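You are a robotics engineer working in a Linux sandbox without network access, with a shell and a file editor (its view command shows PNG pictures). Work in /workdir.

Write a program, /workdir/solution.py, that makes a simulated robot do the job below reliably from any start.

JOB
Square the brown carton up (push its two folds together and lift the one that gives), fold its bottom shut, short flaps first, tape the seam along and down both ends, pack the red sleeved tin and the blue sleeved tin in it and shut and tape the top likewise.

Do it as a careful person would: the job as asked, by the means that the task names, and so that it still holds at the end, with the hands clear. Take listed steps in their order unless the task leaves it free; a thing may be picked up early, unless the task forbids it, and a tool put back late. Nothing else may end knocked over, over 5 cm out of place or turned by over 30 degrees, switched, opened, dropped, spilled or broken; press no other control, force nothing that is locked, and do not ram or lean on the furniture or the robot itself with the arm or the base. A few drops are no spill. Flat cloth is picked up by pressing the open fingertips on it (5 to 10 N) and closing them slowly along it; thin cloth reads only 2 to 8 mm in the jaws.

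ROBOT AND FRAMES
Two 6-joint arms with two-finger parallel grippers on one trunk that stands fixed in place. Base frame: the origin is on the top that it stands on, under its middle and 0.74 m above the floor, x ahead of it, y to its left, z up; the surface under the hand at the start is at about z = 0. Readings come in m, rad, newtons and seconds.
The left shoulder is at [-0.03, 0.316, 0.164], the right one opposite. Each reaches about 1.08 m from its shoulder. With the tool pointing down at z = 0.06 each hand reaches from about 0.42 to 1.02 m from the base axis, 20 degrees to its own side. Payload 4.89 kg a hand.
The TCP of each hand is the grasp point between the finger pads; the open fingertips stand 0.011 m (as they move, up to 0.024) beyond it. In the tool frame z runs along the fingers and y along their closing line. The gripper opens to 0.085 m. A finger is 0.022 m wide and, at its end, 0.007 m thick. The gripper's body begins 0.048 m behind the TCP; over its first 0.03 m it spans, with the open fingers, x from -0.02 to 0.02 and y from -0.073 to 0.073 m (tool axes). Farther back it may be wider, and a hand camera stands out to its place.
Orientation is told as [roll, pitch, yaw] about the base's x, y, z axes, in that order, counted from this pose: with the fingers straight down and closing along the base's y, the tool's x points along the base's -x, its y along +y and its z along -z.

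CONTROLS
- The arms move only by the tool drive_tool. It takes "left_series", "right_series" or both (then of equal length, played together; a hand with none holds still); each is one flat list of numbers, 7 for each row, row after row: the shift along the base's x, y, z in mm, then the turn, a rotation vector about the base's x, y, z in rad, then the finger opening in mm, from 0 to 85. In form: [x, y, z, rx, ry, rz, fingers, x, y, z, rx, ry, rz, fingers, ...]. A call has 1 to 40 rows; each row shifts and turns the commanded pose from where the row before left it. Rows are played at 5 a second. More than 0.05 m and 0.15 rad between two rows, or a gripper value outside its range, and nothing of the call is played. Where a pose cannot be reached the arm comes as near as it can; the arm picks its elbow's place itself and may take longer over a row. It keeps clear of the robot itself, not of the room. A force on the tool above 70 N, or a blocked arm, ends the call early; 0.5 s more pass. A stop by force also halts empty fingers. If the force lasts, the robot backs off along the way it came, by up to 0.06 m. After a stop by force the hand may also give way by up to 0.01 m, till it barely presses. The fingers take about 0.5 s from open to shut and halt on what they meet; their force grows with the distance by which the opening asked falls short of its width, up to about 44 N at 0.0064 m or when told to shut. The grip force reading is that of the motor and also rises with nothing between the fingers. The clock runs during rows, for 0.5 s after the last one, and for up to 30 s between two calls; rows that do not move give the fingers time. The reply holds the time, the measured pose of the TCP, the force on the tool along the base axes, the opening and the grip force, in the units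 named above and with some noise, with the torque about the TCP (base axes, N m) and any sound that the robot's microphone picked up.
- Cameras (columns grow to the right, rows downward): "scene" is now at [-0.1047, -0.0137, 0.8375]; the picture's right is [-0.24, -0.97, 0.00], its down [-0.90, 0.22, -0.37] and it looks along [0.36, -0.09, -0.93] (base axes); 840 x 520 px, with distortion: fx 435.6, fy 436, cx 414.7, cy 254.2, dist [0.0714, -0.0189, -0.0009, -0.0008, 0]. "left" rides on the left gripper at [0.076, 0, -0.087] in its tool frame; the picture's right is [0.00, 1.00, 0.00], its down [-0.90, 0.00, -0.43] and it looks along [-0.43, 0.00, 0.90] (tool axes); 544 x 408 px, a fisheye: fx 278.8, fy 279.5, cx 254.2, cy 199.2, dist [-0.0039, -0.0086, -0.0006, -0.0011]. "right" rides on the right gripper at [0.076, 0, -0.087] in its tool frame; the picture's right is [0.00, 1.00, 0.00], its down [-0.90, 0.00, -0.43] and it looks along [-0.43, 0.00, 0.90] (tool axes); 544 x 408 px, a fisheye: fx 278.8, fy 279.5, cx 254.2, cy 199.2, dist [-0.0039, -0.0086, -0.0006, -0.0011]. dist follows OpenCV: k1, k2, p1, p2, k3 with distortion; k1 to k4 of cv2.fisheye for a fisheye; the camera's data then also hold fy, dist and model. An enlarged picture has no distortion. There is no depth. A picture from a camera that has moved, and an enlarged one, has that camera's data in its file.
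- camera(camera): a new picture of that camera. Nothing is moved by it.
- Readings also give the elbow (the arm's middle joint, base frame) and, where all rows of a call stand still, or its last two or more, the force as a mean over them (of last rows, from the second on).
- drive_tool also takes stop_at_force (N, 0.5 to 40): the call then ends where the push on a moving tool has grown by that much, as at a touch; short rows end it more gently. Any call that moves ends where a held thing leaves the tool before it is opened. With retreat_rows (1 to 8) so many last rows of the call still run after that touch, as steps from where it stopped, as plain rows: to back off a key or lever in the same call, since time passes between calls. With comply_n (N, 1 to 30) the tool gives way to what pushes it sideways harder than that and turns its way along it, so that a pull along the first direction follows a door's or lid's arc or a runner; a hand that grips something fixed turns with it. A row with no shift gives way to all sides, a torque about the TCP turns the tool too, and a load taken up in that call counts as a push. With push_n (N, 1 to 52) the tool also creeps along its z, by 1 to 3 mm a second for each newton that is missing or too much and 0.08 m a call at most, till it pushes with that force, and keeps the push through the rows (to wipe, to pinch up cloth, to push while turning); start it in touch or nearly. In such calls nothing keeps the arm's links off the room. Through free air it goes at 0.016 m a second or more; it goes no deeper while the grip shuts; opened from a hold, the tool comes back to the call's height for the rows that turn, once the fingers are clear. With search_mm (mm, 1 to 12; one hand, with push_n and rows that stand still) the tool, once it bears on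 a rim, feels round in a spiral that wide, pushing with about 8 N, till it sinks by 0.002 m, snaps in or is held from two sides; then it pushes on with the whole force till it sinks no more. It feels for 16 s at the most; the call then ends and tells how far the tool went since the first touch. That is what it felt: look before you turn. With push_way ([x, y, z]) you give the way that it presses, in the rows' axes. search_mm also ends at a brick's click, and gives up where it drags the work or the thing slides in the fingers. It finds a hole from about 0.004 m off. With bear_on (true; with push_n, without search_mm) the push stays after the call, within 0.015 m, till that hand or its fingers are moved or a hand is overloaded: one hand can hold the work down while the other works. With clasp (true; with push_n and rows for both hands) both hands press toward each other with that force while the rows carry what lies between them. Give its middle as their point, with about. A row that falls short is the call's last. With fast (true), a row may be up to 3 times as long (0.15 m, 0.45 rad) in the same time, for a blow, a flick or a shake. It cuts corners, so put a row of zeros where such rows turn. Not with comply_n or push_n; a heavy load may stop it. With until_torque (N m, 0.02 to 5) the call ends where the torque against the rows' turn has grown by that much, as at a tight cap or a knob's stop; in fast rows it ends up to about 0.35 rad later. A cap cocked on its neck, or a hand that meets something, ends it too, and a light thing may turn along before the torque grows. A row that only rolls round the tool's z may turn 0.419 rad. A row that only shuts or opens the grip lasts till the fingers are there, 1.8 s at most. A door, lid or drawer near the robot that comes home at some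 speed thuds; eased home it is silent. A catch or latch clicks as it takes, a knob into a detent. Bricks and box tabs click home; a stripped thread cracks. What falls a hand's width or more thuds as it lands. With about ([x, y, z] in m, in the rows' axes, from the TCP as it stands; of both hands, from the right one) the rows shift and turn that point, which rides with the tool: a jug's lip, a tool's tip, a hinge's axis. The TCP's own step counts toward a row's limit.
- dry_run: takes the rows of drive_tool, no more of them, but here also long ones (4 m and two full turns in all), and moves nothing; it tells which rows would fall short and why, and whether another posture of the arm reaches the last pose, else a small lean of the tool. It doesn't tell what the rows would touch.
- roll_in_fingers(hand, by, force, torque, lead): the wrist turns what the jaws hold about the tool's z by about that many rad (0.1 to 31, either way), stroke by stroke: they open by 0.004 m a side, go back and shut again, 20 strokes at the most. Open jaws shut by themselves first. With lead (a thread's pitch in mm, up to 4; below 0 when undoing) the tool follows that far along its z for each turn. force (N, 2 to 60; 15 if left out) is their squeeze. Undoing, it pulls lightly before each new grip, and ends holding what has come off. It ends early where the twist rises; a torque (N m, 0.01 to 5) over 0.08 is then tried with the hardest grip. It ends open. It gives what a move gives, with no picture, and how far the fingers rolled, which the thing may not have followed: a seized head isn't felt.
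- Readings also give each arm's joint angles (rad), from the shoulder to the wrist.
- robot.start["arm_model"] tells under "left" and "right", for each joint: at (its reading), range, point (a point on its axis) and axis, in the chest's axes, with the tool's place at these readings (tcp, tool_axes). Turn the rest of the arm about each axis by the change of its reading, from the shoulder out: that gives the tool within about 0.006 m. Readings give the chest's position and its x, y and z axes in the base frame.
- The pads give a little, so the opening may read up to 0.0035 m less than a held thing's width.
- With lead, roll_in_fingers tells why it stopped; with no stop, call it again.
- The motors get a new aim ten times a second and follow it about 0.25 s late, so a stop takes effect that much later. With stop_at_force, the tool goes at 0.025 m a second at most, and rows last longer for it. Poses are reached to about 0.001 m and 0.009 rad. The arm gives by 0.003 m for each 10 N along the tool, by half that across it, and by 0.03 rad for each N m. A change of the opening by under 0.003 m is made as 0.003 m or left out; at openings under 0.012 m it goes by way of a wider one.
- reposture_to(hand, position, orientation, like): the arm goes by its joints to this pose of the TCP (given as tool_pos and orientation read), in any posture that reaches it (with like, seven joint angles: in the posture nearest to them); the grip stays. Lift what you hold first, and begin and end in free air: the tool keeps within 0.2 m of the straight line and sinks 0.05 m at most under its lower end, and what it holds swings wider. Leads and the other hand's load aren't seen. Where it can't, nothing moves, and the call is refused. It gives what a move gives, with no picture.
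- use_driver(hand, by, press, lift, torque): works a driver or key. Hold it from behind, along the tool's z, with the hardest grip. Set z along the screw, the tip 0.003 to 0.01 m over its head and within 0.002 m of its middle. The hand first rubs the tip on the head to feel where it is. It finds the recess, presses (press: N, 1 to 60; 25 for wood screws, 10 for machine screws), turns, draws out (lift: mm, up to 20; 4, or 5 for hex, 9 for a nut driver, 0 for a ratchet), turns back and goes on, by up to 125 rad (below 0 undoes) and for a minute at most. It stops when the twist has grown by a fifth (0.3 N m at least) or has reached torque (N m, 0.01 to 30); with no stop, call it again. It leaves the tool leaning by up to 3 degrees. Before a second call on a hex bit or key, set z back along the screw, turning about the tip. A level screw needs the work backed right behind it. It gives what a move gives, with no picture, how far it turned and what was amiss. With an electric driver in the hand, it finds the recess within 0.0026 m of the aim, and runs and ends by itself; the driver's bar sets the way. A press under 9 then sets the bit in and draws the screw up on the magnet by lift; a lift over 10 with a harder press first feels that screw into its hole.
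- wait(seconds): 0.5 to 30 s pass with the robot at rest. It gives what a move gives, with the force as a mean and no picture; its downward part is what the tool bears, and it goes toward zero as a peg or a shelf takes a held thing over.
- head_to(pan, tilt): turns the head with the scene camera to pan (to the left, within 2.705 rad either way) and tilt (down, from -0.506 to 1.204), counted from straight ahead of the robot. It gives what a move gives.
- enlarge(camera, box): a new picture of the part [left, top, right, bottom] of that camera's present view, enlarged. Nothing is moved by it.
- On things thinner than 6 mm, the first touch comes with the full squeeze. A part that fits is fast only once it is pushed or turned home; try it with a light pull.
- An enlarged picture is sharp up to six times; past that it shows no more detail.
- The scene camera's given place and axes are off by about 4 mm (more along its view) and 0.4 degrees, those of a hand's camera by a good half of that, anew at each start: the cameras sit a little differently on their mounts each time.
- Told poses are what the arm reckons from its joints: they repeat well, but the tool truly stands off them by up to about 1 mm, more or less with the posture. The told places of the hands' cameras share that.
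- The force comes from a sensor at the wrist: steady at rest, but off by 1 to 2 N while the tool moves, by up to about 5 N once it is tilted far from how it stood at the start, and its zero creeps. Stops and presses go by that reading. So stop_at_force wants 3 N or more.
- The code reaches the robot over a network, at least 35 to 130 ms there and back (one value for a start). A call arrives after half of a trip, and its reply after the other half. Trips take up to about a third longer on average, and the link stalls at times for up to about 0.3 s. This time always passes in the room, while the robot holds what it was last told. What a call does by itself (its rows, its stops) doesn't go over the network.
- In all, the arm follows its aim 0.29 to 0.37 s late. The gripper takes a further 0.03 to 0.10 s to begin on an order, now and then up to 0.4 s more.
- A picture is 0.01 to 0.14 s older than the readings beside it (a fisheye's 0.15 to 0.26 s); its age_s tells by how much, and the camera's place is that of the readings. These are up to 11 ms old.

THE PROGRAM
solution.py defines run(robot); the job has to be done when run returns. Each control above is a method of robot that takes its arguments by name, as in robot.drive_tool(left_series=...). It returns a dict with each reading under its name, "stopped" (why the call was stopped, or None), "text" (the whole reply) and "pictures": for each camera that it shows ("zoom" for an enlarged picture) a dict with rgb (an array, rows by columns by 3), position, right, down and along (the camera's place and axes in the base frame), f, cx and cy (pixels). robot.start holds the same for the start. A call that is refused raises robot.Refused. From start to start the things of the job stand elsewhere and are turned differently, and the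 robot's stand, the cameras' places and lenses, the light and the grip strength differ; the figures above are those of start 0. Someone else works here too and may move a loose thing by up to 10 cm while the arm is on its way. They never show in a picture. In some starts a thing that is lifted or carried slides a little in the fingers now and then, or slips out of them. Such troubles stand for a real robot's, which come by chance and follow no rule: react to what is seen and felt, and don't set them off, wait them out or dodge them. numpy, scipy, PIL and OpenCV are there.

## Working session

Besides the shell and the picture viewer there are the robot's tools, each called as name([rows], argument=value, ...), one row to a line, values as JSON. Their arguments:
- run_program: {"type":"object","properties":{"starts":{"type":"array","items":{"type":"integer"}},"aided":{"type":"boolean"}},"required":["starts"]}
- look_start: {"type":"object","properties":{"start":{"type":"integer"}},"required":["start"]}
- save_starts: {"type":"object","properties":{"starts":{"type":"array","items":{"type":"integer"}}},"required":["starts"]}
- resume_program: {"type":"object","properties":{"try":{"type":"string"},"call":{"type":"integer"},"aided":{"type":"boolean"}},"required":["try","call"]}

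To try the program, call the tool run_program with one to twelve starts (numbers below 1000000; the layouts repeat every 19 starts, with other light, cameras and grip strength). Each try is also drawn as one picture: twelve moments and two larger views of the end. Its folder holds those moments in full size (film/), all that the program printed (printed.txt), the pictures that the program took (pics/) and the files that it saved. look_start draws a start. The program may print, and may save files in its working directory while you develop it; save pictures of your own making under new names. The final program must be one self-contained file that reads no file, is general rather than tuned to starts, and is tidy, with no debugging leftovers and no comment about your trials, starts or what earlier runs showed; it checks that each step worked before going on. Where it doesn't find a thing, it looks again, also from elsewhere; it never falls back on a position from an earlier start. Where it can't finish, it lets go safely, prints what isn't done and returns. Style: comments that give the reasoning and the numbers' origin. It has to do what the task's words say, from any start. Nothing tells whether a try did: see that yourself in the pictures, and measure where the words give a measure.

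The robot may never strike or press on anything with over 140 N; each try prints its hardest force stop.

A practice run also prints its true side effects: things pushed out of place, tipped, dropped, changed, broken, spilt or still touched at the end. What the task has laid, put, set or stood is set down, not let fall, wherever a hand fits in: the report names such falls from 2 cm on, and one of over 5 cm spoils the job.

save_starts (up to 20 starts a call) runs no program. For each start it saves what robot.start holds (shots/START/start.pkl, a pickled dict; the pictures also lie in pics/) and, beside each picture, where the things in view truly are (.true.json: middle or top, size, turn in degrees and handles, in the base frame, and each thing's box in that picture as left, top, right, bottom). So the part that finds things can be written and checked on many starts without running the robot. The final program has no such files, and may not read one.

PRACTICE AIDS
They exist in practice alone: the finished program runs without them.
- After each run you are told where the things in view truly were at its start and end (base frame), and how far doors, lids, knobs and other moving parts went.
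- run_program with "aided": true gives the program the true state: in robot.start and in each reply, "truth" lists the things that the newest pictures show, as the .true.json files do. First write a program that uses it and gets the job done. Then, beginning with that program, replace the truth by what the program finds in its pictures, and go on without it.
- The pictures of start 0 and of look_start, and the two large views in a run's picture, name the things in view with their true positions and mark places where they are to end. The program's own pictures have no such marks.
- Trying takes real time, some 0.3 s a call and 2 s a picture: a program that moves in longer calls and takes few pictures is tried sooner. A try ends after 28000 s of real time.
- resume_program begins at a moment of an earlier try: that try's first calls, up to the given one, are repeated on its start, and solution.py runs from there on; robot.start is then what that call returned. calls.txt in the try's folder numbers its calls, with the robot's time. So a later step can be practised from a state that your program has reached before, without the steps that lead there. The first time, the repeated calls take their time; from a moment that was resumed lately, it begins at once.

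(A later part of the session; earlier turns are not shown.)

```bash
cd /workdir; cat src/c_things.py | sed -n 1,134p
```

```text
# ----------------------------------------------------------------------------------------- things

# The carton: 0.2 x 0.15 x 0.1 m inside, of 4 mm card, its flaps hinged at the card's inner face.
CARD, FLAP = 0.004, 0.075
INNER = np.array([0.1, 0.075, 0.05])   # half sizes
OUTER = INNER + CARD
# Lying flat, its frame is at the middle of the wide wall that lies on the table, x towards the fold
# that gives and y towards its top. The other fold stays on the table.
FIXED_FOLD, GIVING_FOLD, FLAT_HALF_WIDTH = -0.1, 0.25, INNER[2] + FLAP
FLAT_MIDDLE = (FIXED_FOLD + GIVING_FOLD) / 2
UPPER_WALL = np.array([INNER[0] - 0.01, FLAT_HALF_WIDTH, 2 * CARD])   # half sizes, with its flaps, short of the hands at its ends

# A tin's frame is on the table under its middle, x along it.
TIN = np.array([0.0585, 0.0285, 0.021])   # half sizes
TINS = "red tin", "blue tin"

# The tape gun lies on its side. Its frame is on the table under the middle of its outline, x to the
# nose, y to the roll's side.
ROLLER, ROLLER_RADIUS = np.array([0.141, -0.05, 0.029]), 0.0125
HANDLE_LINE, HANDLE_WIDTH = -0.018, 0.022
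GUN_BALLS = np.array(
    [[0.141, -0.05, z, 0.0135] for z in (0.012, 0.029, 0.046)] + [[0.115, -0.035, z, 0.02] for z in (0.018, 0.04)]
    + [[0.085, -0.025, 0.029, 0.034], [-0.015, -0.025, 0.025, 0.033]]
    + [[0.033 + 0.028 * cos(a), 0.0095 + 0.028 * sin(a), 0.029, 0.033] for a in range(0, 360, 60)]
    + [[x, HANDLE_LINE, 0.029, 0.018] for x in np.arange(-0.14, -0.03, 0.025)])
TIN_BALLS = np.array([[x, y, TIN[2], 0.024] for x in (-0.04, 0, 0.04) for y in (-0.01, 0.01)])
BALLS = {"gun": GUN_BALLS, **{name: TIN_BALLS for name in TINS}}
WIDTHS = {"gun": (0.015, 0.029), **{name: (0.035, 0.064) for name in TINS}}   # in the jaws; a fallen tin may lie on its side

# Blocks of the loose things: middle and half sizes.
BLOCKS = {"gun": [([0.033, 0.0095, 0.029], [0.05, 0.05, 0.029]), ([0.11, -0.035, 0.029], [0.045, 0.028, 0.029]),
                  ([-0.085, HANDLE_LINE, 0.027], [0.068, 0.012, 0.02])],
          "carton": [([FLAT_MIDDLE, 0, 0.006], [0.175, FLAT_HALF_WIDTH, 0.006])],
          **{name: [(TIN[2] * Z, TIN)] for name in TINS}}


def blocks_of(name, place):
    return [(place @ pose(middle), np.array(half)) for middle, half in BLOCKS[name]]


def load_of(name, grip):
    """A held thing as balls in the tool frame; `grip` is the tool's pose in the thing's frame."""
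    return laid_out(inverse(grip), BALLS[name])[0]


def footprint(x_from, x_to, half_width, step=0.025):
    """A rectangle on the table as a grid of points (balls without size)."""
    return np.array([[x, y, 0.005, 0] for x in sweep(x_from, x_to, step) for y in sweep(-half_width, half_width, step)])


CARTON_POINTS = footprint(FIXED_FOLD, GIVING_FOLD, FLAT_HALF_WIDTH)


FLAP_SIDES = X, -X, Y, -Y   # the short flaps, then the long ones


class Box:
    """The opened carton. Its frame is at the middle of its walls, x along the seams, z to its top."""

    def __init__(self, frame, shut=(), folded=(0, 0, 0, 0), angle=90):
        self.shut = shut       # the ends that are taped: -1 the bottom, 1 the top
        self.folded = folded   # how far each upper flap is folded in
        self.angle = angle     # between its walls
        self.low, self.high = (end * (OUTER + Z * (0 if end in shut else FLAP - CARD)) for end in (-1, 1))
        self.frame = raised(frame, -self.lowest(frame))
        self.upper_end = round(frame[2, 2])   # 0 while it lies on a wall
        self.flat_ends = shut + (self.upper_end,) * (min(folded[2:]) > 80)   # only tape keeps long flaps that far down

    def but(self, **changes):
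        return Box(**{"frame": self.frame, "shut": self.shut, "folded": self.folded, "angle": self.angle, **changes})

    def lowest(self, frame):
        return apply(frame, list(product(*zip(self.low, self.high))))[:, 2].min()

    def points(self):
        """A grid through the box with its flaps, as balls without size in its own frame."""
        return np.array([[*point, 0] for point in product(*[sweep(low, high, 0.04) for low, high in zip(self.low, self.high)])])

    def ground(self):
        """The frame on the table under it with x along the seam, pointing away from the robot or to its left."""
        x, y, yaw = table_place(self.frame)
        return on_table(x, y, 45 + wrapped(yaw - 45, 180))

    def top(self):
        """Height of the upper long flaps' outside once they are shut."""
        return self.frame[2, 3] + OUTER[2]

    def long_flap(self, side):
        """For the upper long flap on one side of the ground frame: its crease's pose, y outward, and its angle."""
        crease = self.ground() @ on_table(0, 0, 90 - 90 * side) @ pose([0, INNER[1], self.top() - CARD])
        return crease, self.folded[2 if crease[:3, 1] @ self.frame[:3, 1] > 0 else 3]

    def solid(self):
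        return [(self.frame @ pose((self.low + self.high) / 2), (self.high - self.low) / 2)]

    def walls(self):
        """Blocks for the box standing open at the top, with all its upper flaps up."""
        height = (self.top() - CARD + FLAP) / 2
        return [(self.ground() @ pose(side * axis * (OUTER - CARD / 2) + Z * height),
                 OUTER * (X + Y - axis) + axis * CARD / 2 + Z * height) for axis in (X, Y) for side in (1, -1)]

    def body(self, *extras):
        """Blocks for the standing box up to its shut upper flaps, and more given in its ground frame."""
        parts = [(Z * self.top() / 2, OUTER * (X + Y) + Z * self.top() / 2), *extras]
        return [(self.ground() @ pose(middle), np.array(half)) for middle, half in parts]

    def roofed(self):
        """Blocks for the standing box with its upper long flaps sprung back half way."""
        return self.body(([0, 0, self.top()], [INNER[0], 0.04, 0.05]))

    def blocks(self):
        return self.roofed() if min(self.folded[2:]) > 40 else self.solid()

    def plates(self):
        """The walls, flaps and taped ends, each as a corner and the two sides from there; and the edges that show."""
        half = INNER + CARD / 2
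        slant = 2 * half[1] * (X * cos(self.angle) - Y * sin(self.angle))   # the wall at +y stays where it is
        behind, ahead = half * (Y - X), half * (Y + X)
        feet = (ahead + slant, ahead), (behind, behind + slant), (ahead, behind), (behind + slant, ahead + slant)
        plates = [(a - half * Z, b - a, 2 * half * Z) for a, b in feet]
        edges = [(a - half * Z, a + half * Z) for a, _ in feet]
        for end in (1, -1):
            if end in self.flat_ends:
                plates.append((behind + end * half * Z, ahead - behind, slant))
                edges += [(a + end * half * Z, b + end * half * Z) for a, b in feet]
                continue
            for (a, b), side, angle in zip(feet, FLAP_SIDES, self.folded if end == self.upper_end else (0, 0, 0, 0)):
                hinge = end * Z * (INNER[2] - CARD * abs(side[0]))   # the short flaps' creases lie lower
                a, b, flap = a + hinge, b + hinge, FLAP * (end * Z * cos(angle) - side * sin(angle))
                plates.append((a, b - a, flap))
                edges += [(a + flap, b + flap), (a, a + flap), (b, b + flap)] + [(a, b)] * int(angle > 25)
        return np.array(plates), edges
```

```bash
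cd /workdir; python - <<'EOF'
import cv2,numpy as np
r='runs/067_start41/'
ims=[cv2.imread(r+'pics/260_left.png'),cv2.imread(r+'pics/256_scene.png')[100:400,250:650],cv2.imread(r+'pics/276_scene.png')[100:400,250:650],cv2.imread(r+'pics/263_zoom.png')]
ims=[cv2.resize(i,(640,480)) for i in ims]
cv2.imwrite('v/a.png',np.vstack([np.hstack(ims[:2]),np.hstack(ims[2:])]))
EOF
sed -n 20,118p src/b_arm.py
```

```text
BALL_SHARE = np.concatenate([np.linspace(0, 1, count) for count in BALL_COUNTS])[:, None]
# Parts that can meet, with the gap at which the controller starts to hold them apart.
PAIR_A, PAIR_B, PAIR_GAP = map(np.array, zip(
    *[(a, b, 0.038 if a < LINKS else 0.032 if a == LINKS else 0.022) for a in range(5, 12) for b in range(3)],
    *[(a, b, 0.03) for a in range(7, 12) for b in (3, 4)], (4, 0, 0.03), (4, 1, 0.03)))
PADDING = np.where(BALL_PART < LINKS, 0.018, 0.0025)   # against the other arm; the grippers may come nearer
# The head's post, its foot and its bracket, as capsules.
POST_FROM = np.array([[0, 0, 0.1], [0, 0, 0], [0.05, 0, 0.09]])
POST_TO = np.array([[-0.12, 0, 0.8], [0, 0, 0.05], [-0.06, 0, 0.09]])
POST_RADII = np.array([0.03, 0.055, 0.03])
MOUNTS = [(pose(foot * (X + Y)), np.array([half, half, 0.02]))   # where the post and the arms stand on the table
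          for foot, half in ((0 * Z, 0.05), (SHOULDER, 0.06), (SHOULDER * [1, -1, 1], 0.06))]


def fingertip(rotation, opening, towards):
    """In the tool frame, the point of the fingertips that lies farthest in a direction."""
    reach = np.interp(opening, [0, 0.03, 0.05, 0.07, 0.085], [0.024, 0.0236, 0.0215, 0.017, 0.011])
    corners = np.array([[x, side * (opening / 2 + y), reach]
                        for x in (-0.011, 0.011) for y in (0, 0.007) for side in (1, -1)])
    along = corners @ rotation.T @ towards
    return corners[along > along.max() - 1e-4].mean(0)


def touching(point, rotation, opening, towards):
    """The tool pose whose fingertips, pushing in a direction, just touch a point."""
    return placed(fingertip(rotation, opening, towards), point, rotation)


def leaning(away, lean, camera):
    """A hand that comes from above, its wrist leant in the direction `away`, its camera on one side."""
    return axes(-Z * cos(lean) - away * sin(lean), camera)


class Arm:
    """One arm: its geometry, its last readings and what it was last told."""

    def __init__(self, side):
        self.side = side
        self.mirror = np.diag([1, -1 if side == "left" else 1, 1, 1.0])
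        self.aim = None             # the commanded pose; rows are steps from it
        self.opening = OPEN
        self.load = NO_LOAD         # what the hand holds, as balls in the tool frame

    def read(self, reply):
        def reading(name):
            return np.array(reply[f"{self.side}_{name}"])

        self.tool = pose(reading("tool_pos"), Rotation.from_euler("xyz", reading("orientation")).as_matrix() @ TOOL_DOWN)
        self.joints = np.delete(reading("joint angles"), 2)   # the third of the seven is a dummy
        self.force, self.torque, self.width = reading("wrist_force"), reading("wrist_torque"), reading("grip_width")

    def solve(self, tools):
        """Joint angles for tool poses (elbow up, wrist unflipped), and which of the poses are in reach."""
        tools = self.mirror @ tools @ self.mirror
        x, z = tools[..., :3, 0], tools[..., :3, 2]
        wrist = tools[..., :3, 3] - HAND * z - SHOULDER
        radius = norm(wrist[..., :2])
        pan = wrapped(np.arctan2(wrist[..., 1], wrist[..., 0]) - np.arcsin(np.minimum(SIDE_STEP / radius, 1)), 2 * np.pi)
        ahead = np.stack([np.cos(pan), np.sin(pan), 0 * pan], -1)
        bend = np.arccos(np.clip(dot(z, np.cross(Z, ahead)), -1, 1))
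        pitch = np.arctan2(-dot(z, ahead), -z[..., 2])
        link = ahead * np.cos(pitch)[..., None] - Z * np.sin(pitch)[..., None]
        out, up = dot(wrist - WRIST * link, ahead), (wrist - WRIST * link)[..., 2]
        cosine = (out ** 2 + up ** 2 - UPPER_ARM ** 2 - FOREARM ** 2) / (2 * UPPER_ARM * FOREARM)
        elbow = np.arccos(np.clip(cosine, -1, 1))
        lift = np.arctan2(out, up) - np.arctan2(FOREARM * np.sin(elbow), UPPER_ARM + FOREARM * np.cos(elbow))
        middle = (JOINT_LOW[3] + JOINT_HIGH[3]) / 2
        nod = middle + wrapped(lift + elbow - pitch - middle, 2 * np.pi)
        roll = np.arctan2(dot(np.cross(x, link), z), -dot(link, x))
        return np.stack([pan, lift, elbow, nod, bend, roll], -1), (radius > SIDE_STEP) & (np.abs(cosine) < 1)

    def shape(self, joints, opening=OPEN):
        """The tool poses at these joint angles, and both ends of each capsule."""
        pan, lift, elbow, nod, bend, roll = (joints[..., k, None] for k in range(6))
        ahead = X * np.cos(pan) + Y * np.sin(pan)
        aside = np.cross(Z, ahead)
        upper = Z * np.cos(lift) + ahead * np.sin(lift)
        fore = Z * np.cos(lift + elbow) + ahead * np.sin(lift + elbow)
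        pitch = lift + elbow - nod
        link = ahead * np.cos(pitch) - Z * np.sin(pitch)
        z = aside * np.cos(bend) - (Z * np.cos(pitch) + ahead * np.sin(pitch)) * np.sin(bend)
        x = -link * np.cos(roll) - np.cross(z, link) * np.sin(roll)
        base = SHOULDER + 0 * ahead
        knee = base + 0.007 * aside + UPPER_ARM * upper
        first = knee + FOREARM * fore
        second = first + (SIDE_STEP - 0.007) * aside
        third = second + WRIST * link
        tools = np.zeros(joints.shape[:-1] + (4, 4))
        tools[..., :3, :], tools[..., 3, 3] = np.stack([x, np.cross(z, x), z, third + HAND * z], -1), 1
        tip = opening / 2 + 0.003
        capsules = [(base - 0.1 * Z, base + 0.02 * Z), (base + 0.038 * aside, base + 0.158 * aside),
                    (base + 0.138 * aside, base + 0.138 * aside + 0.4 * upper),
                    (knee + 0.02 * aside, knee + 0.14 * aside), (knee + 0.01 * fore, knee + 0.39 * fore),
                    (first - 0.02 * aside, first + 0.12 * aside), (second - 0.01 * link, second + 0.11 * link),
                    (third - 0.02 * z, third + 0.11 * z)]
        capsules += [(apply(tools, a), apply(tools, b)) for a, b in (
            ([0, -0.05, -0.05], [0, 0.05, -0.05]), ([0, -tip, 0.002], [0, tip, 0.002]),
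            ([0.05, 0, -0.112], [0.083, 0, -0.1]), ([-0.04, 0, -0.103], [-0.04, 0, -0.103]))]
        starts, ends = (np.stack(points, -2) @ self.mirror[:3, :3] for points in zip(*capsules))[ WARN:0@0.022] global loadsave.cpp:275 findDecoder imread_('runs/067_start41/pics/260_left.png'): can't open/read file: check file path/integrity
[ WARN:0@0.022] global loadsave.cpp:275 findDecoder imread_('runs/067_start41/pics/256_scene.png'): can't open/read file: check file path/integrity
Traceback (most recent call last):
  File "<stdin>", line 3, in <module>
TypeError: 'NoneType' object is not subscriptable
```

View /workdir/v/a.png

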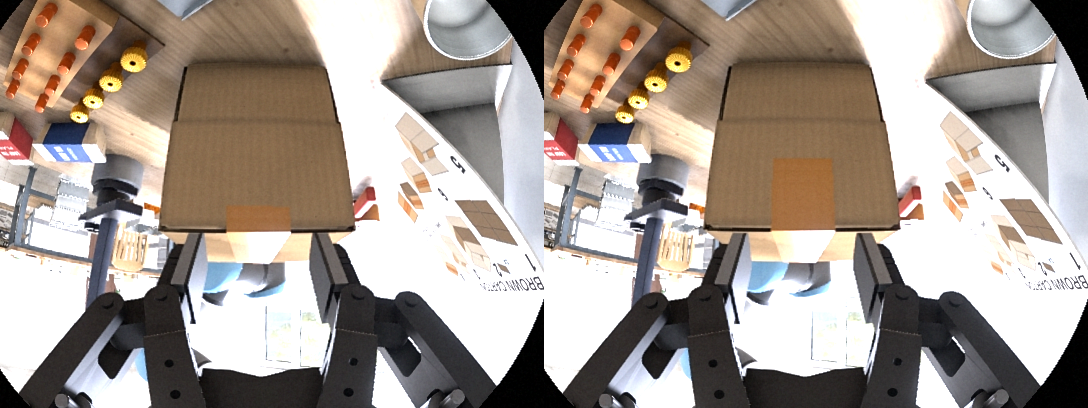

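```bash
cd /workdir; cat > dev/pics.py <<'EOF'
# pics.py RUN cols width call[:l,t,r,b] ... -> v/a.png
import sys,glob,pickle,cv2,numpy as np
r=sorted(glob.glob('/workdir/runs/%s*'%sys.argv[1]))[-1]; cols,W=int(sys.argv[2]),int(sys.argv[3]); want=[a.split(':') for a in sys.argv[4:]]; P={}
g=open(r+'/replies.pkl','rb')
while True:
    try: k,name,rep=pickle.load(g)
    except EOFError: break
    if str(k) in [w[0] for w in want] and rep.get('pictures'): P[str(k)]=list(rep['pictures'].values())[0]['rgb'][...,::-1]
ims=[]
for w in want:
    i=P[w[0]] if w[0] in P else cv2.imread(glob.glob(r+'/film/%s*'%w[0][1:])[0])
    if len(w)>1: l,t,rr,b=map(int,w[1].split(',')); i=i[t:b,l:rr]
    i=cv2.resize(np.ascontiguousarray(i),(W,int(W*i.shape[0]/i.shape[1])),interpolation=cv2.INTER_CUBIC); cv2.putText(i,w[0],(4,16),0,0.6,(0,255,0),2); ims.append(i)
H=max(i.shape[0] for i in ims); ims=[cv2.copyMakeBorder(i,0,H-i.shape[0],0,0,0) for i in ims]; ims+=[ims[0]*0]*(-len(ims)%cols)
cv2.imwrite('/workdir/v/a.png',np.vstack([np.hstack(ims[i:i+cols]) for i in range(0,len(ims),cols)]))
EOF
python dev/pics.py 067 2 560 260 256:280,110,560,320 276:280,110,560,320 263
```

```text
(no output)
```

View /workdir/v/a.png

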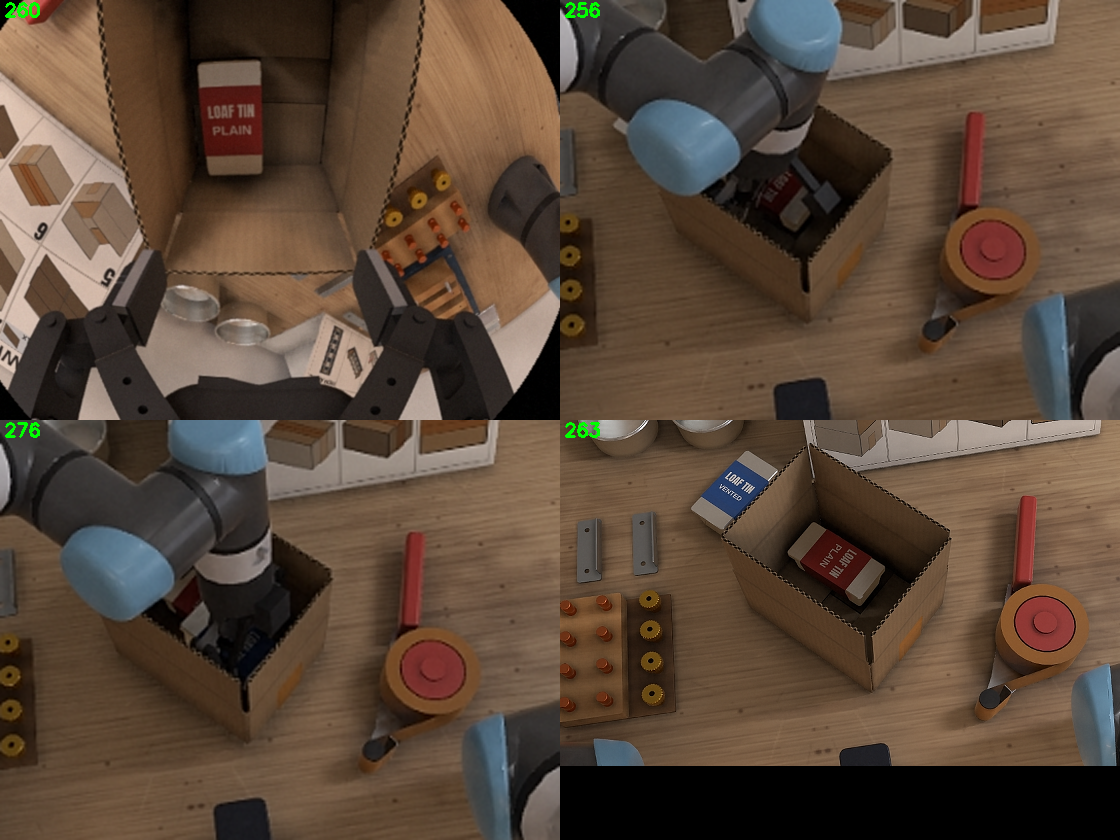

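```bash
cd /workdir; sed -n 1,511p src/d_see.py
```

```text
# ---------------------------------------------------------------------------------------- pictures

# Colours are handled as logarithms of red, green and blue. Differences of these do not change with
# the light's strength or cast. Each vector below weighs them into one quality.
LIGHT = np.array([1, 1, 1]) / 3
RED = np.array([1, -1.7, 0.7])      # about 1 more on sleeve and gun than on wood, card or tape
BLUE = np.array([-1, 0, 1])         # about 1.5 more on the blue sleeve, 0.5 more on anything grey
CONTRAST = np.array([LIGHT, [3, -3, 0], [0, -3, 3]])   # hue counts thrice, as it varies little in wood


class Picture:
    """A camera's picture. The balls `hiding` mask the robot's own parts; `mount` is the camera's true pose in its told one."""

    def __init__(self, data, hiding, mount=np.eye(4)):
        camera = pose(data["position"], np.column_stack([data["right"], data["down"], data["along"]])) @ mount
        self.position, self.rotation = camera[:3, 3], camera[:3, :3]
        self.focal, self.centre = np.array([data["f"], data.get("fy", data["f"])]), np.array([data["cx"], data["cy"]])
        self.model, self.distortion = data.get("model"), data.get("dist")
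        self.image = np.dstack([np.log(data["rgb"].astype(np.float32) + 8), np.ones(data["rgb"].shape[:2], np.float32)])
        self.blurred = {}
        self.hide(hiding)

    def project(self, points):
        x, y, z = np.moveaxis(((points - self.position) @ self.rotation).astype(np.float32), -1, 0)
        if self.model == "fisheye":
            radius = np.hypot(x, y) + 1e-9
            angle = np.arctan2(radius, z)
            scale = angle * np.polyval([*self.distortion[3::-1], 1], angle ** 2) / radius
            x, y = x * scale, y * scale
        else:
            x, y = (np.clip(v / np.maximum(z, 0.01), -1.5, 1.5) for v in (x, y))
            if self.model:
                k1, k2, p1, p2, k3 = map(float, self.distortion)
                square = x * x + y * y
                scale = 1 + square * (k1 + square * (k2 + square * k3))
                x, y = (x * scale + 2 * p1 * x * y + p2 * (square + 2 * x * x),
                        y * scale + 2 * p2 * x * y + p1 * (square + 2 * y * y))
        return (np.stack([x, y], -1) * self.focal + self.centre).astype(np.float32)

    def hide(self, balls):
        """Mark what lies behind these balls as not seen."""
        seen = self.image[..., 3].copy()
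        for *centre, radius in balls:
            sight = centre - self.position
            if sight @ self.rotation[:, 2] > radius:
                across = axes(sight, self.rotation[:, 0])
                rim = [centre + radius * across @ [cos(angle), sin(angle), 0] for angle in range(0, 360, 30)]
                cv2.fillConvexPoly(seen, np.rint(self.project(np.array(rim))).astype(np.int32), 0)
        self.image, self.blurred = np.dstack([self.image[..., :3], seen]), {}

    def sample(self, points, blur):
        """The colours at these points, smoothed over `blur` metres there, and how far each is seen (0 to 1)."""
        pixels = self.project(points).reshape(-1, 2)
        sigma = max(0.5, round(2 * blur * self.focal[0] / norm(points.reshape(-1, 3)[0] - self.position)) / 2)
        if sigma not in self.blurred:
            self.blurred[sigma] = cv2.GaussianBlur(self.image, (0, 0), sigma)
        rows = np.resize(pixels, (len(pixels) // 1000 + 1, 1000, 2))   # remap takes no very long rows
        values = cv2.remap(self.blurred[sigma], rows, None, cv2.INTER_LINEAR).reshape(-1, 4)[:len(pixels)]
        values = values.reshape(points.shape[:-1] + (4,))
        return values[..., :3], values[..., 3]


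def step_of(colour, strength):
    """An edge with about this much more of a colour on its inside."""
    return lambda inside, on, outside: (inside - outside) @ colour / strength


def any_step(inside, on, outside):
    return norm((inside - outside) @ CONTRAST.T) / 0.3


def dark_line(strength):
    return lambda inside, on, outside: (np.minimum(inside @ LIGHT, outside @ LIGHT) - on @ LIGHT) / strength


def any_edge(*colours):
    return np.maximum(any_step(*colours), dark_line(0.3)(*colours))


PIECE = 4   # samples to a piece of an edge; they are averaged first, which evens out wood grain and noise
UNSEEN = 0.33   # what a piece out of sight scores: more than a missing one, less than one that is met


def straight(a, b, outward, pieces):
    """An edge from a to b as sample points, and the direction across it."""
    share = ((np.arange(pieces * PIECE) + 0.5) / (pieces * PIECE)).reshape(pieces, PIECE, 1)
    points = np.array(a) * (1 - share) + np.array(b) * share
    return points, outward + 0 * points


def circle(middle, radius, pieces):
    angles = np.linspace(0, 360, pieces * PIECE, endpoint=False).reshape(pieces, PIECE, 1)
    outward = X * cos(angles) + Y * sin(angles)
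    return middle + radius * outward, outward


def joined(*edges):
    return tuple(np.concatenate(part) for part in zip(*edges))


class Outline:
    """The edges by which a thing is known, in groups that each have their own look."""

    def __init__(self, *groups, possible=lambda frames: True):
        self.groups, self.pieces = groups, sum(len(points) for _, (points, _) in groups)
        self.possible = possible   # tells the poses where the thing can be at all

    def score(self, picture, frames, width, groups=None):
        """How well the edges are met (0 to 1) at each of the poses, probing `width` metres to either side."""
        total, count = np.zeros(len(frames)), 0
        for look, (points, outward) in self.groups[:groups]:
            probes = np.stack([points - width * outward, points, points + width * outward])
            for first in range(0, len(frames), 2000):
                colours, seen = picture.sample(apply(frames[first:first + 2000], probes.reshape(-1, 3)), width / 2)
                strength = np.maximum(look(*np.moveaxis(colours.reshape(-1, *probes.shape).mean(3), 1, 0)), 0)
                is_seen = seen.reshape(-1, *probes.shape[:3]).min((1, 3)) > 0.95
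                total[first:first + 2000] += np.where(is_seen, strength / (strength + 0.4), UNSEEN).sum(1)
            count += len(points)
        return total / count * self.possible(frames)

    def refine(self, picture, frame, width, reach=(0, 0), plane=np.eye(4)):
        """The best pose near one, moving along a plane, and its score. First all within `reach` (metres, degrees) are tried."""
        size = max(norm(points[..., :2]).max() for _, (points, _) in self.groups)
        finest = max(0.0015, 1.6 * norm(frame[:3, 3] - picture.position) / picture.focal[0])   # some pixels wide

        def best_of(shifts, turns, probe):
            steps = np.array(list(product(shifts, shifts, turns)))
            frames = plane @ shifted(inverse(plane) @ frame, steps)
            scores = self.score(picture, frames, probe) - 1e-4 * norm(steps / (np.abs(steps).max(0) + 1e-9))
            return frames[scores.argmax()], scores.max(), not steps[scores.argmax()].any()

        frame = best_of(sweep(-reach[0], reach[0], width), sweep(-reach[1], reach[1], np.degrees(width / size)), width)[0]
        for probe in np.geomspace(width, finest / 4, 6):
            for _ in range(6):
                steps = np.array([-0.4, 0, 0.4]) * probe
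                frame, score, stays = best_of(steps, np.degrees(steps / size), max(probe, finest))
                if stays:
                    break
        return frame, score

    def search(self, picture, points, pivots, yaws, width):
        """The best pose, and its score, of all that have one of the thing's `pivots` at one of the points."""
        if not len(points):
            return None, 0
        frames = np.array([placed(np.array(pivot), 0 * Z, turn(Z, yaw)) for pivot, yaw in product(pivots, yaws)])
        frames = np.repeat(frames[None], len(points), 0)
        frames[..., :3, 3] += points[:, None]
        frames = frames.reshape(-1, 4, 4)
        frames = frames[np.argsort(-self.score(picture, frames, width, groups=1))[:3000]]
        frames, found = frames[np.argsort(-self.score(picture, frames, width))], []
        while len(frames) and len(found) < 4:
            found.append(self.refine(picture, frames[0], width))
            frames = frames[np.abs(frames - frames[0]).max((1, 2)) > 0.06]
        return max(found, key=lambda result: result[1])


def tin_outline(colour):
    """The sleeve is 71 mm long. Of each side's upper and lower edge, one borders the colour, whichever way it is seen."""
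    length, width, height, sleeve = *TIN[:2], 2 * TIN[2], 0.0355
    return Outline(
        (step_of(colour, 1), joined(*[straight([s * sleeve, -width, height], [s * sleeve, width, height], s * X, 3) for s in (1, -1)])),
        (step_of(colour, 1), joined(*[straight([-sleeve, s * width, z], [sleeve, s * width, z], s * Y, 3) for s in (1, -1) for z in (0, height)])),
        (any_step, joined(*[straight([s * length, -width, height], [s * length, width, height], s * X, 2) for s in (1, -1)],
                          *[straight([e * sleeve, s * width, height], [e * length, s * width, height], s * Y, 1) for s in (1, -1) for e in (1, -1)])))


HUB = np.array([0.033, 0.0095, 0.054])
SLIT = np.array([0.052, 0.0875, 0.01])   # the middle of one slit between the flat carton's upper flaps


def gun_outline():
    """The red hub and handle, the roll's rim and the roller's black end."""
    return Outline(
        (step_of(RED, 0.7), circle(HUB, 0.037, 10)),
        (step_of(RED, 0.7), joined(*[straight([-0.148, HANDLE_LINE + s * 0.0105, z], [-0.035, HANDLE_LINE + s * 0.0105, z], s * Y, 4)
                                     for s in (1, -1) for z in (0.014, 0.044)],
                                   *[straight([x, HANDLE_LINE - 0.007, 0.042], [x, HANDLE_LINE + 0.007, 0.042], s * X, 2)
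                                     for x, s in ((-0.153, -1), (-0.025, 1))])),
        (any_step, circle(HUB, 0.053, 10)),
        (step_of(-LIGHT, 0.7), circle(ROLLER * (X + Y) + Z * HUB[2], ROLLER_RADIUS, 4)))


def carton_outline():
    """The flat carton's slits, rim and creases. The slits lie off its middle, which tells the two folds apart."""
    rim, crease, left, right = FLAT_HALF_WIDTH + 0.001, INNER[2], FIXED_FOLD + 0.003, GIVING_FOLD
    return Outline(
        (dark_line(0.4), joined(*[straight([SLIT[0], s * (crease + 0.003), SLIT[2]], [SLIT[0], s * (rim - 0.003), SLIT[2]], X, 3) for s in (1, -1)])),
        (any_step, joined(*[straight([left, s * rim, 0.007], [SLIT[0], s * rim, 0.011], s * Y, 4) for s in (1, -1)],
                          *[straight([SLIT[0], s * rim, 0.013], [right, s * rim, 0.012], s * Y, 5) for s in (1, -1)],
                          straight([left, -rim, 0.007], [left, rim, 0.007], -X, 7), straight([right, -rim, 0.012], [right, rim, 0.012], X, 7))),
        (dark_line(0.05), joined(*[straight([left, s * crease, 0.008], [right, s * crease, 0.014], Y, 4) for s in (1, -1)])))


def box_outline(box, picture, clutter=None):
    """The box's edges that its own walls and flaps do not hide in a picture. Clutter has edges everywhere, but the box cannot be in it."""
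    def possible(frames):
        return clutter is None or map_value(clutter, apply(frames, (OUTER - 0.025) * list(product((1, 0, -1), repeat=3)))).all(-1)

    plates, edges = box.plates()
    points, along = joined(*[straight(a, b, b - a, round(norm(b - a) / 0.035)) for a, b in edges])
    sight = unit(apply(inverse(box.frame), picture.position) - points)
    hidden = np.zeros(len(points), bool)
    for corner, *sides in plates:
        normal = np.cross(*sides)
        distance = (corner - points) @ normal / (sight @ normal + 1e-12)
        shares = (points + distance[..., None] * sight - corner) @ np.transpose([side / (side @ side) for side in sides])
        hidden |= ((distance > 0.008) & (np.abs(shares - 0.5) < 0.495).all(-1)).any(1)
    return Outline((any_edge, (points[~hidden], unit(np.cross(along, sight))[~hidden])), possible=possible)


def fit_box(picture, box, reach=(0, 0), clutter=None):
    """The box at the best pose within `reach` (metres, degrees) of where it is thought to be, and its score."""
    for width in max(0.006, reach[0] / 14), 0.003:   # what it hides of itself changes as it is moved
        frame, score = box_outline(box, picture, clutter).refine(picture, box.frame, width, reach)
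        box, reach = box.but(frame=frame), (0, 0)
    return box, score


def best_fit(picture, shapes, *search):
    return max((fit_box(picture, shape, *search) for shape in shapes), key=lambda result: result[1])


def find_box(picture, shapes, clutter):
    """The best of the shapes that the box may have, and its score. Unless one shows plainly in place, 12 cm around are searched."""
    near = best_fit(picture, shapes, (0.018, 7))
    far = near if near[1] > BOX_PLAIN else best_fit(picture, shapes, (0.12, 35), clutter)
    return far if far[1] > near[1] + 0.05 else near


def best_shape(picture, shape_at, expected, angles):
    """The shape at that angle which meets most edges. It takes a whole piece more to overrule what is expected."""
    def merit(angle):
        box = shape_at(angle)
        outline = box_outline(box, picture)
        return (outline.score(picture, box.frame[None], 0.003)[0] - 0.5) * outline.pieces - np.clip(abs(angle - expected) / 12, 0, 1) ** 2

    return shape_at(max(angles, key=merit))


def fit_shape(picture, box):
    """The lying box with its walls, or the standing one with its upper flaps, at the angles that they show."""
    if not box.upper_end and not box.shut:
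        return best_shape(picture, lambda angle: box.but(angle=angle), box.angle, box.angle + sweep(-8, 8, 1))
    for k in (2, 3, 0, 1) if box.upper_end and box.upper_end not in box.flat_ends else ():
        if k > 1 or max(box.folded[2:]) < 30:   # folded long flaps hide the short ones
            box = best_shape(picture, lambda angle: box.but(folded=box.folded[:k] + (angle,) + box.folded[k + 1:]), box.folded[k], range(-15, 79, 3))
    return box


def shows_tape(picture, box, *stretches):
    """Whether tape lies all along these stretches of the standing box: the seam (0) and the end walls (-1, 1)."""
    for end in stretches:
        if end:
            line = [[end * OUTER[0], 0, box.top() - depth] for depth in sweep(0.008, 0.04, 0.004)]
        else:
            line = [[along, 0, box.top()] for along in sweep(-0.09, 0.09, 0.01)]
        colours, seen = picture.sample(apply(box.ground(), np.array(line) + np.array([[0 * Y], [0.045 * Y], [-0.045 * Y]])), 0.002)
        bare = (colours[1:].mean(0) - colours[0]) @ BLUE < 0.2   # the card beside it is bluer by about 0.5
        if (bare & (seen.min(0) > 0.95)).mean() > 0.25:
            return False
    return True


# The leaflets are A3 sheets on stands that lean back. Their frame is at the middle of the lower edge.
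LEAFLET_HALF_WIDTH, LEAFLET_LENGTH, LEAFLET_SLOPE = 0.21, 0.297, X * sin(27) + Z * cos(27)


def leaflet_outline():
    foot = Y * LEAFLET_HALF_WIDTH
    return Outline(
        (step_of(LIGHT + BLUE, 0.8), straight(-foot, foot, -X, 8)),
        (step_of(LIGHT + BLUE, 0.8), joined(*[straight(s * foot, s * foot + 0.12 * LEAFLET_SLOPE, s * Y, 3) for s in (1, -1)])))


def leaflet_block(place):
    """The sheet with 2 cm behind it."""
    return place @ pose(0 * Z, axes(LEAFLET_SLOPE, X)) @ pose([0.01, 0, LEAFLET_LENGTH / 2]), np.array([0.01, LEAFLET_HALF_WIDTH, LEAFLET_LENGTH / 2])


OUTLINES = {"gun": gun_outline(), "red tin": tin_outline(RED), "blue tin": tin_outline(BLUE / 1.5), "carton": carton_outline()}
MAP_POINTS = np.insert(MAP_LOW + MAP_STEP * np.moveaxis(np.indices(MAP_SHAPE), 0, -1), 2, 0, -1)


def table_colour(colours, seen):
    """The wood's colour: the median of all that is brownish within the arms' reach."""
    return np.median(colours[(seen > 0.95) & (colours @ BLUE < -0.2) & (norm(MAP_POINTS - [0.3, -0.1, 0]) < 0.6)], 0)


def find(picture, name, near=None):
    """The best pose for a loose thing anywhere in a picture, or within 20 cm of a pose, and its score."""
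    outline = OUTLINES[name]
    height = {"gun": HUB[2], "carton": SLIT[2]}.get(name, 2 * TIN[2])
    points = MAP_POINTS + height * Z
    colours, seen = picture.sample(points, 0.001)
    if name == "carton":   # a slit is much darker than the plain brown card on both sides of it
        closed = cv2.morphologyEx(colours, cv2.MORPH_CLOSE, np.ones((3, 3)))
        plain = cv2.morphologyEx(closed, cv2.MORPH_GRADIENT, np.ones((7, 7))).max(-1) < 0.3
        clue = (closed - colours) @ LIGHT * plain * (norm((closed - table_colour(colours, seen)) @ CONTRAST.T) < 0.6)
        pivots, yaws, width, least = (SLIT, SLIT * [1, -1, 1]), range(0, 360, 2), 0.005, 0.1
    else:
        clue = cv2.blur((colours - table_colour(colours, seen)) @ (BLUE / 1.5 if name == "blue tin" else RED) * seen, (7, 7))
        pivots, yaws = ([HUB], range(0, 360, 5)) if name == "gun" else ([height * Z], range(0, 180, 10))
        width, least = 0.006, 0.35
    possible = (seen > 0.95) & (points[..., 0] < 0.62) & (near is None or norm(MAP_POINTS - near[:3, 3]) < 0.2)
    clue = np.where(possible, clue, 0).ravel()
    order = np.argsort(-clue)[:400]
    return outline.search(picture, points.reshape(-1, 3)[order[clue[order] > least]], pivots, yaws, width)


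def without_gun(picture, name, places):
    """The gun's red hub can pass for the red tin, so it is masked for that."""
    if name != "red tin" or "gun" not in places:
        return picture
    picture = copy(picture)
    picture.hide([[*apply(places["gun"], HUB), 0.04]])
    return picture


def find_again(picture, name, places):
    """The place and score of a loose thing that is probably where it was, but may have been moved."""
    picture, old = without_gun(picture, name, places), places[name]
    near = OUTLINES[name].refine(picture, old, 0.004, (0.012, 5))
    far = near if near[1] > PLAIN else find(picture, name, old)
    # Half hidden, a tin also fits when turned on the spot, so that has to show plainly.
    place, score = far if far[1] > max(near[1], FOUND) + 0.03 and (far[1] > PLAIN or apart(far[0], old)[0] > 0.03) else near
    return place @ on_table(0, 0, 180 * (name in TINS and place[:3, 0] @ old[:3, 0] < 0)), score


def find_leaflets(picture):
    outline, found = leaflet_outline(), []
    points = MAP_POINTS[(MAP_POINTS[..., 0] > 0.3) & (MAP_POINTS[..., 0] < 0.62)].reshape(-1, MAP_SHAPE[1], 3)[:, ::3].reshape(-1, 3)
    for _ in range(2):
        place, score = outline.search(picture, points, [0 * Z], range(-16, 17, 4), 0.006)
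        found += [place] * int(score > FOUND)
        points = points[np.abs(points[:, 1] - place[1, 3]) > 2 * LEAFLET_HALF_WIDTH]
    return found


def strange_cells(picture, places):
    """The map cells that show anything but bare table and the loose things at these places, and those seen at all."""
    colours, seen = picture.sample(MAP_POINTS, 0.002)
    difference = colours - table_colour(colours, seen)
    # Shadows change the wood's lightness softly and its hue hardly; things differ in hue or have sharp edges.
    sharp = cv2.morphologyEx((colours @ LIGHT).astype(np.float32), cv2.MORPH_GRADIENT, np.ones((3, 3)))
    # The gun's handle, which is off the table, casts a sharp and reddish one, though.
    shaded = np.min([block_distance(MAP_POINTS, *block) for block in blocks_of("gun", places["gun"])], 0) < 0.06
    strange = ((np.abs(difference @ BLUE) > 0.25) | (difference @ RED > 0.25) | (sharp > 0.4)) & (seen > 0.95) & ~shaded
    shown = picture.project(MAP_POINTS)
    for name, place in places.items():
        for frame, half in blocks_of(name, place):
            hull = cv2.convexHull(picture.project(apply(frame, np.array(list(product((1, -1), repeat=3))) * (half + [0.014, 0.014, 0]))))
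            covered = np.zeros(picture.image.shape[:2], np.uint8)
            cv2.fillConvexPoly(covered, np.rint(hull).astype(np.int32), 1)
            strange &= cv2.remap(covered, shown, None, cv2.INTER_NEAREST) == 0
    return strange, seen > 0.95


def clutter_map(pictures, places):
    """Each map cell's distance from anything but bare table and the loose things."""
    strange, seen = np.any([strange_cells(picture, places) for picture in pictures], 0)
    strange = cv2.morphologyEx(strange.astype(np.uint8), cv2.MORPH_OPEN, np.ones((2, 2)))
    _, labels, stats, _ = cv2.connectedComponentsWithStats(strange)
    strange = (stats[:, cv2.CC_STAT_AREA] > 12)[labels] & (labels > 0)   # smaller specks are knots in the wood
    strange = cv2.morphologyEx(strange.astype(np.uint8), cv2.MORPH_CLOSE, np.ones((7, 7))) > 0   # wooden parts look like table
    nearest = distance_transform_edt(~seen, return_distances=False, return_indices=True)
    return distance_transform_edt(~strange[tuple(nearest)]) * MAP_STEP   # what is hidden is taken to be like its surroundings


POST_BALLS = np.array([[*a + (b - a) * share, radius] for a, b, radius in zip(POST_FROM, POST_TO, POST_RADII)
                       for share in sweep(0, 0.6, 0.03)])   # its top is out of the scene camera's view
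# The caps' outlines from the head, with the arms folded back, measured at a height of 0.22 m.
CAPS, CAP_RADII = np.array([[0.0574, 0.4147, 0.22], [0.0574, -0.4167, 0.22]]), np.array([0.059, 0.0535, 0])
FOUND, PLAIN = 0.42, 0.52           # a loose thing's outline scores about 0.55 on it, and below 0.42 elsewhere
BOX_FOUND, BOX_PLAIN = 0.5, 0.64    # the box's scores about 0.7, and up to 0.57 where only some edges are met
HEAD_PANS, HEAD_TILT = (-0.15, -0.7, 0.4), 1.2   # the first looks at the table between the arms


class Eyes:
    """Takes pictures and finds the things in them."""

    def __init__(self, cell):
        self.cell, self.robot = cell, cell.robot
        self.mount = np.eye(4)   # the scene camera's true pose in its told one
        self.pan = self.overview = None

    def clear_view(self, pan=HEAD_PANS[0]):
        self.cell.fold_back(*self.cell.arms)
        if pan != self.pan:
            self.robot.head_to(pan=pan, tilt=HEAD_TILT)
            self.pan = pan

    def scene_picture(self, data):
        return Picture(data, np.vstack([POST_BALLS, *[arm.balls() + [0, 0, 0, 0.012] for arm in self.cell.arms]]), self.mount)

    def glance(self):
        """A picture past the arms, wherever they are."""
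        return self.scene_picture(self.robot.camera(camera="scene")["pictures"]["scene"])

    def look(self, pan=HEAD_PANS[0]):
        self.clear_view(pan)
        return self.glance()

    def calibrate(self):
        """Correct the scene camera by the blue caps on the arms' bases; untold, it is off by 1 cm on the table."""
        self.clear_view()
        picture = self.overview = Picture(self.robot.camera(camera="scene")["pictures"]["scene"], NO_LOAD)
        points, outward = circle(0 * Z, 1, 16)
        outline = Outline((any_step, (points * CAP_RADII, outward)))
        caps = [outline.refine(picture, pose(cap), 0.004, (0.024, 0)) for cap in CAPS]
        if min(score for _, score in caps) > FOUND:
            true, shown = ((np.array(points) - picture.position) @ picture.rotation for points in (CAPS, [cap[:3, 3] for cap, _ in caps]))
            # The least turn and shift, weighed by their told spreads, that bring both caps within half a millimetre.
            error = least_squares(lambda error: [*np.cross(unit(Rotation.from_rotvec(error[:3]).apply(shown)), true - error[3:]).ravel() / 0.0005,
                                                 *error / [0.007, 0.007, 0.007, 0.004, 0.004, 0.008]], np.zeros(6)).x
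            self.mount = pose(error[3:], Rotation.from_rotvec(error[:3]).as_matrix())

    def close_up(self, middle, radius):
        """An enlarged part of the scene camera's view."""
        self.clear_view()
        whole = self.overview
        centre, half = whole.project(middle), radius * whole.focal[0] / norm(middle - whole.position)
        size = whole.image.shape[1::-1]
        box = np.clip([centre - half, centre + half], 0, size).ravel()
        return self.scene_picture(self.robot.enlarge(camera="scene", box=[int(edge) for edge in box])["pictures"]["zoom"])

    def hand_picture(self, arm):
        self.cell.wait(0.5)   # its pictures are up to 0.26 s old
        fingers = [[*apply(arm.tool, [0, side * (arm.width / 2 + out), along]), radius] for side in (1, -1)
                   for out, along, radius in ((0.004, 0.01, 0.014), (0.008, -0.008, 0.016), (0.016, -0.03, 0.022), (-0.02, -0.068, 0.025))]
        hiding = np.vstack([fingers, POST_BALLS, self.cell.other(arm).balls()])
        return Picture(self.robot.camera(camera=arm.side)["pictures"][arm.side], hiding)

    def views(self):
        """Pictures of the table from ever other places."""
        for pan in HEAD_PANS:
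            yield self.look(pan)
        left, right = self.cell.arms
        for arm, x, y in ((left, 0.54, -0.03), (right, 0.4, -0.45), (right, 0.3, -0.7), (left, 0.2, 0.08), (left, 0.4, 0.25)):
            with suppress(Trouble):
                self.cell.travel(arm, pose([x, y, 0.36], TOOL_DOWN))
                yield self.hand_picture(arm)

    def find_things(self, names, known):
        """The places of loose things, and the pictures that it took. `known` are the places of others."""
        places, pictures = {}, []
        for picture in self.views():
            pictures.append(picture)
            for name in sorted(set(names) - set(places), key=lambda name: name != "gun"):
                place, score = find(without_gun(picture, name, {**known, **places}), name)
                if score > FOUND:
                    places[name] = place
            if len(places) == len(names):
                return places, pictures
        raise Trouble("could not find the " + " and the ".join(sorted(set(names) - set(places))))

    def survey(self):
        """Find the loose things, and note all else on the bench as things to keep clear of."""
        cell = self.cell
        # Until the bench has been seen, the hands keep above the leaflets' height and go no farther ahead.
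        cell.drive({arm: [raised(arm.aim, max(0, 0.42 - arm.aim[2, 3]))] for arm in cell.arms})
        cell.blocks["bench"] = [(pose([0.75, 0, 0]), np.array([0.5, 2, 0.3])),
                                (pose(X * (max(arm.tool[0, 3] for arm in cell.arms) + 0.25)), np.array([0.1, 2, 2]))]
        self.calibrate()
        places, pictures = self.find_things(list(OUTLINES), {})
        pictures = [picture for picture in pictures if picture.model != "fisheye"]
        leaflets = [place for picture in pictures for place in find_leaflets(picture)]
        cell.clutter = clutter_map(pictures, places)
        if leaflets:   # their stands are 17 cm deep, so the wall is no nearer than that behind them
            wall = pose(X * (max(place[0, 3] for place in leaflets) + 0.27)), np.array([0.1, 2, 2])
            cell.blocks["bench"] = [wall, *map(leaflet_block, leaflets)]
        return places

    def loose_thing(self, name, places, arm):
        """Where a thing is that a hand is lined up on; someone may have moved it meanwhile."""
        place, score = find_again(self.hand_picture(arm), name, places)
        if score < FOUND:
            raise Trouble(f"the {name} is not where it was")
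        return places[name] if is_near(place, places[name], 0.007, 3.5) else place   # that is within this camera's own error

    def grip_on_gun(self, arm, grip):
        """The tool's pose in the frame of the gun that it holds, which may have pivoted and slid between the pads."""
        picture, pads = self.hand_picture(arm), pose(arm.tool[:3, 3], axes(arm.tool[:3, 1], arm.tool[:3, 0]))
        near, far = (OUTLINES["gun"].refine(picture, arm.tool @ inverse(grip), 0.003, reach, pads) for reach in ((0.003, 4), (0.024, 16)))
        gun, score = far if far[1] > near[1] + 0.04 else near
        if score < FOUND:
            raise Trouble("the gun does not show in the fingers")
        return inverse(gun) @ arm.tool

    def flat_carton(self, place):
        """Where exactly the flat carton is, which was seen at this place."""
        return OUTLINES["carton"].refine(self.close_up(apply(place, FLAT_MIDDLE * X), 0.26), place, 0.004, (0.008, 2))[0]

    def box(self, picture, shapes):
        """Where the box is and what shape it has, from this picture or else from others; and a close-up of it."""
        for picture in chain([picture], self.views()):
            box, score = find_box(picture, shapes, self.cell.clutter)
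            if score > BOX_FOUND:
                picture = self.close_up(box.frame[:3, 3], 0.22)
                # Card against card shows little, so it takes the close-up to tell which flaps are folded.
                box = best_fit(picture, [box.but(folded=folded) for folded in {shape.folded for shape in shapes}])[0]
                return fit_box(picture, fit_shape(picture, box))[0], picture
        raise Trouble("could not find the box")

    def tins_in(self, box, arm):
        """The tins whose sleeves show on the floor of the box, to a hand above it."""
        points = footprint(-INNER[0] + 0.01, INNER[0] - 0.01, INNER[1] - 0.01, 0.004)[:, :3] + Z * 2 * TIN[2]
        colours, seen = self.hand_picture(arm).sample(apply(box.ground(), points), 0.002)
        colours = colours[seen > 0.95] - np.median(colours[seen > 0.95], 0)
        # A sleeve's top is a sixth of that area; a third of one will do.
        return {name for name, colour in zip(TINS, (RED, BLUE / 1.5)) if (colours @ colour > 0.5).sum() > len(points) / 18}
```

```bash
cd /workdir; python - <<'EOF'
exec(open('/tmp/ed1.py').read())
f='e_job.py'
cut(f,'''    def packing(self, box, corner):''','''

# -------------------------------------------------------------------------------------------- job''','''    def packing(self, box, corner):
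        """The left hand's move that lays a tin lengthwise in one of two opposite corners, and then pushes it to the wall.

        The knuckles have only 7 mm to either side in the box (14 mm with shut fingers), so the hand goes
        in along its middle and then swings about them. Two fingers do not fit beside two tins, so the
        tins lie staggered and are held near their outer ends.
        """
        ground = box.ground() @ on_table(0, 0, 90 + 90 * corner)
        tool, rim = pose(Z * 2 * CARD) @ PACKING_GRIPS[0], box.top() - CARD + FLAP
        knuckles = drawn_back(tool, 0.095)[:3, 3]
        poses = [ground @ pose([-out, aside, height]) @ placed(knuckles, knuckles, turn(X, swing)) @ tool for out, aside, swing, height in (
            (0.02, 0, 0, rim + 0.03), (0.02, 0, 0, 0.074), (0.035, 0.003, 11, 0.062), (0.035, 0.003, 11, 0.003),
            (0.02, -0.007, -12, 0.074), (0.02, -0.007, -12, 0.014), (0.02, 0.003, 5, 0.014))]
        with self.supposing(box=box.walls()):
            return self.cell.choose(self.left, [Move(poses)], 2 * TIN[1], work="box")
''')
cut(f,'''    def pack(self, name, corner):''','''    # ---- the whole''','''    def pack(self, name, corner):
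        """Lay a tin lengthwise in one half of the box."""
        cell, left = self.cell, self.left
        above, inside, aside, down = self.plan.packing(self.box, corner).poses[:4]
        self.lift(left, name, self.pick(left, name, PACKING_GRIPS))
        cell.travel(left, above)
        self.check_in_place()
        self.shoved = False   # if this tin finds no room, the other one is pushed once more
        cell.drive({left: [inside, aside]}, 0.008, 0.05, guard=8)
        cell.lower(left, down, 12)
        self.open(left, left.width + 0.008)
        cell.drive({left: [aside, inside, above]}, 0.015, 0.08)

    def shove(self):
        """Push the first tin to its wall with shut fingers, which makes room for the other one."""
        above, inside, _, _, *push = self.plan.packing(self.box, 1).poses
        self.cell.travel(self.left, above, SHUT)
        self.check_in_place()
        self.cell.drive({self.left: [inside, *push]}, 0.008, 0.04, guard=10)
        self.cell.drive({self.left: [inside, above]}, 0.015, 0.08)
        self.shoved = True

''')
sub(f,"        self.gun_stays = False\n","        self.gun_stays = self.shoved = False\n")
sub(f,'''        def at_site(name, moves_of, holds, action):
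            return name, tins, (partial(self.box_is_placed, moves_of), self.steer), gun, (holds, action)
''','''        def at_site(name, moves_of, *stages):
            return name, tins, (partial(self.box_is_placed, moves_of), self.steer), gun, *stages
''')
sub(f,"self.plan.closing, lambda: min(self.box.folded[:2]) > 45, self.fold_short_flaps)","self.plan.closing, (lambda: min(self.box.folded[:2]) > 45, self.fold_short_flaps))")
sub(f,"self.plan.long_folding, lambda: min(self.box.folded[2:]) > 40, self.fold_long_flaps)","self.plan.long_folding, (lambda: min(self.box.folded[2:]) > 40, self.fold_long_flaps))")
sub(f,"self.plan.taping, lambda: end in self.box.shut, self.tape)]","self.plan.taping, (lambda: end in self.box.shut, self.tape))]")
sub(f,'''        def packing(name, corner):
            return at_site(f"pack the {name}", lambda box: [self.plan.packing(box, corner)], lambda: name in self.packed, partial(self.pack, name, corner))
''','''        def packing(name, corner, *stages):
            return at_site(f"pack the {name}", lambda box: [self.plan.packing(box, corner)], *stages,
                           (lambda: name in self.packed, partial(self.pack, name, corner)))
''')
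sub(f,'packing("blue tin", -1),','packing("blue tin", -1, (lambda: self.shoved, self.shove)),')
sub(f,'''        self.cell.drive({arm: [raised(place @ grip, 0.025)]}, 0.02)
        self.cell.lower(arm, place @ grip, 15)''','''        self.cell.lower(arm, place @ grip, 15, 0.035)''')
sub('b_arm.py','''    def lower(self, arm, goal, guard):
        """Go down to a pose, or to a touch up to 15 mm short of it: what a hand holds may have slid."""''','''    def lower(self, arm, goal, guard, early=0.015):
        """Go down to a pose, or to a touch up to `early` short of it: what a hand holds may have slid."""''')
sub('b_arm.py',"if apart(arm.tool, goal)[0] > 0.015:","if apart(arm.tool, goal)[0] > early:")
EOF
grep -n "def shove\|def pack" src/e_job.py; grep -n "shove\|packed" dev/kmock.py; python dev/build.py dev 067_start41 8 last=10
```

```text
459:    def packing(self, box, corner):
948:    def pack(self, name, corner):
961:    def shove(self):
987:        def packing(name, corner, *stages):
83:        j.packed|=set(j.missing())
resume 067_start41 call 238
```

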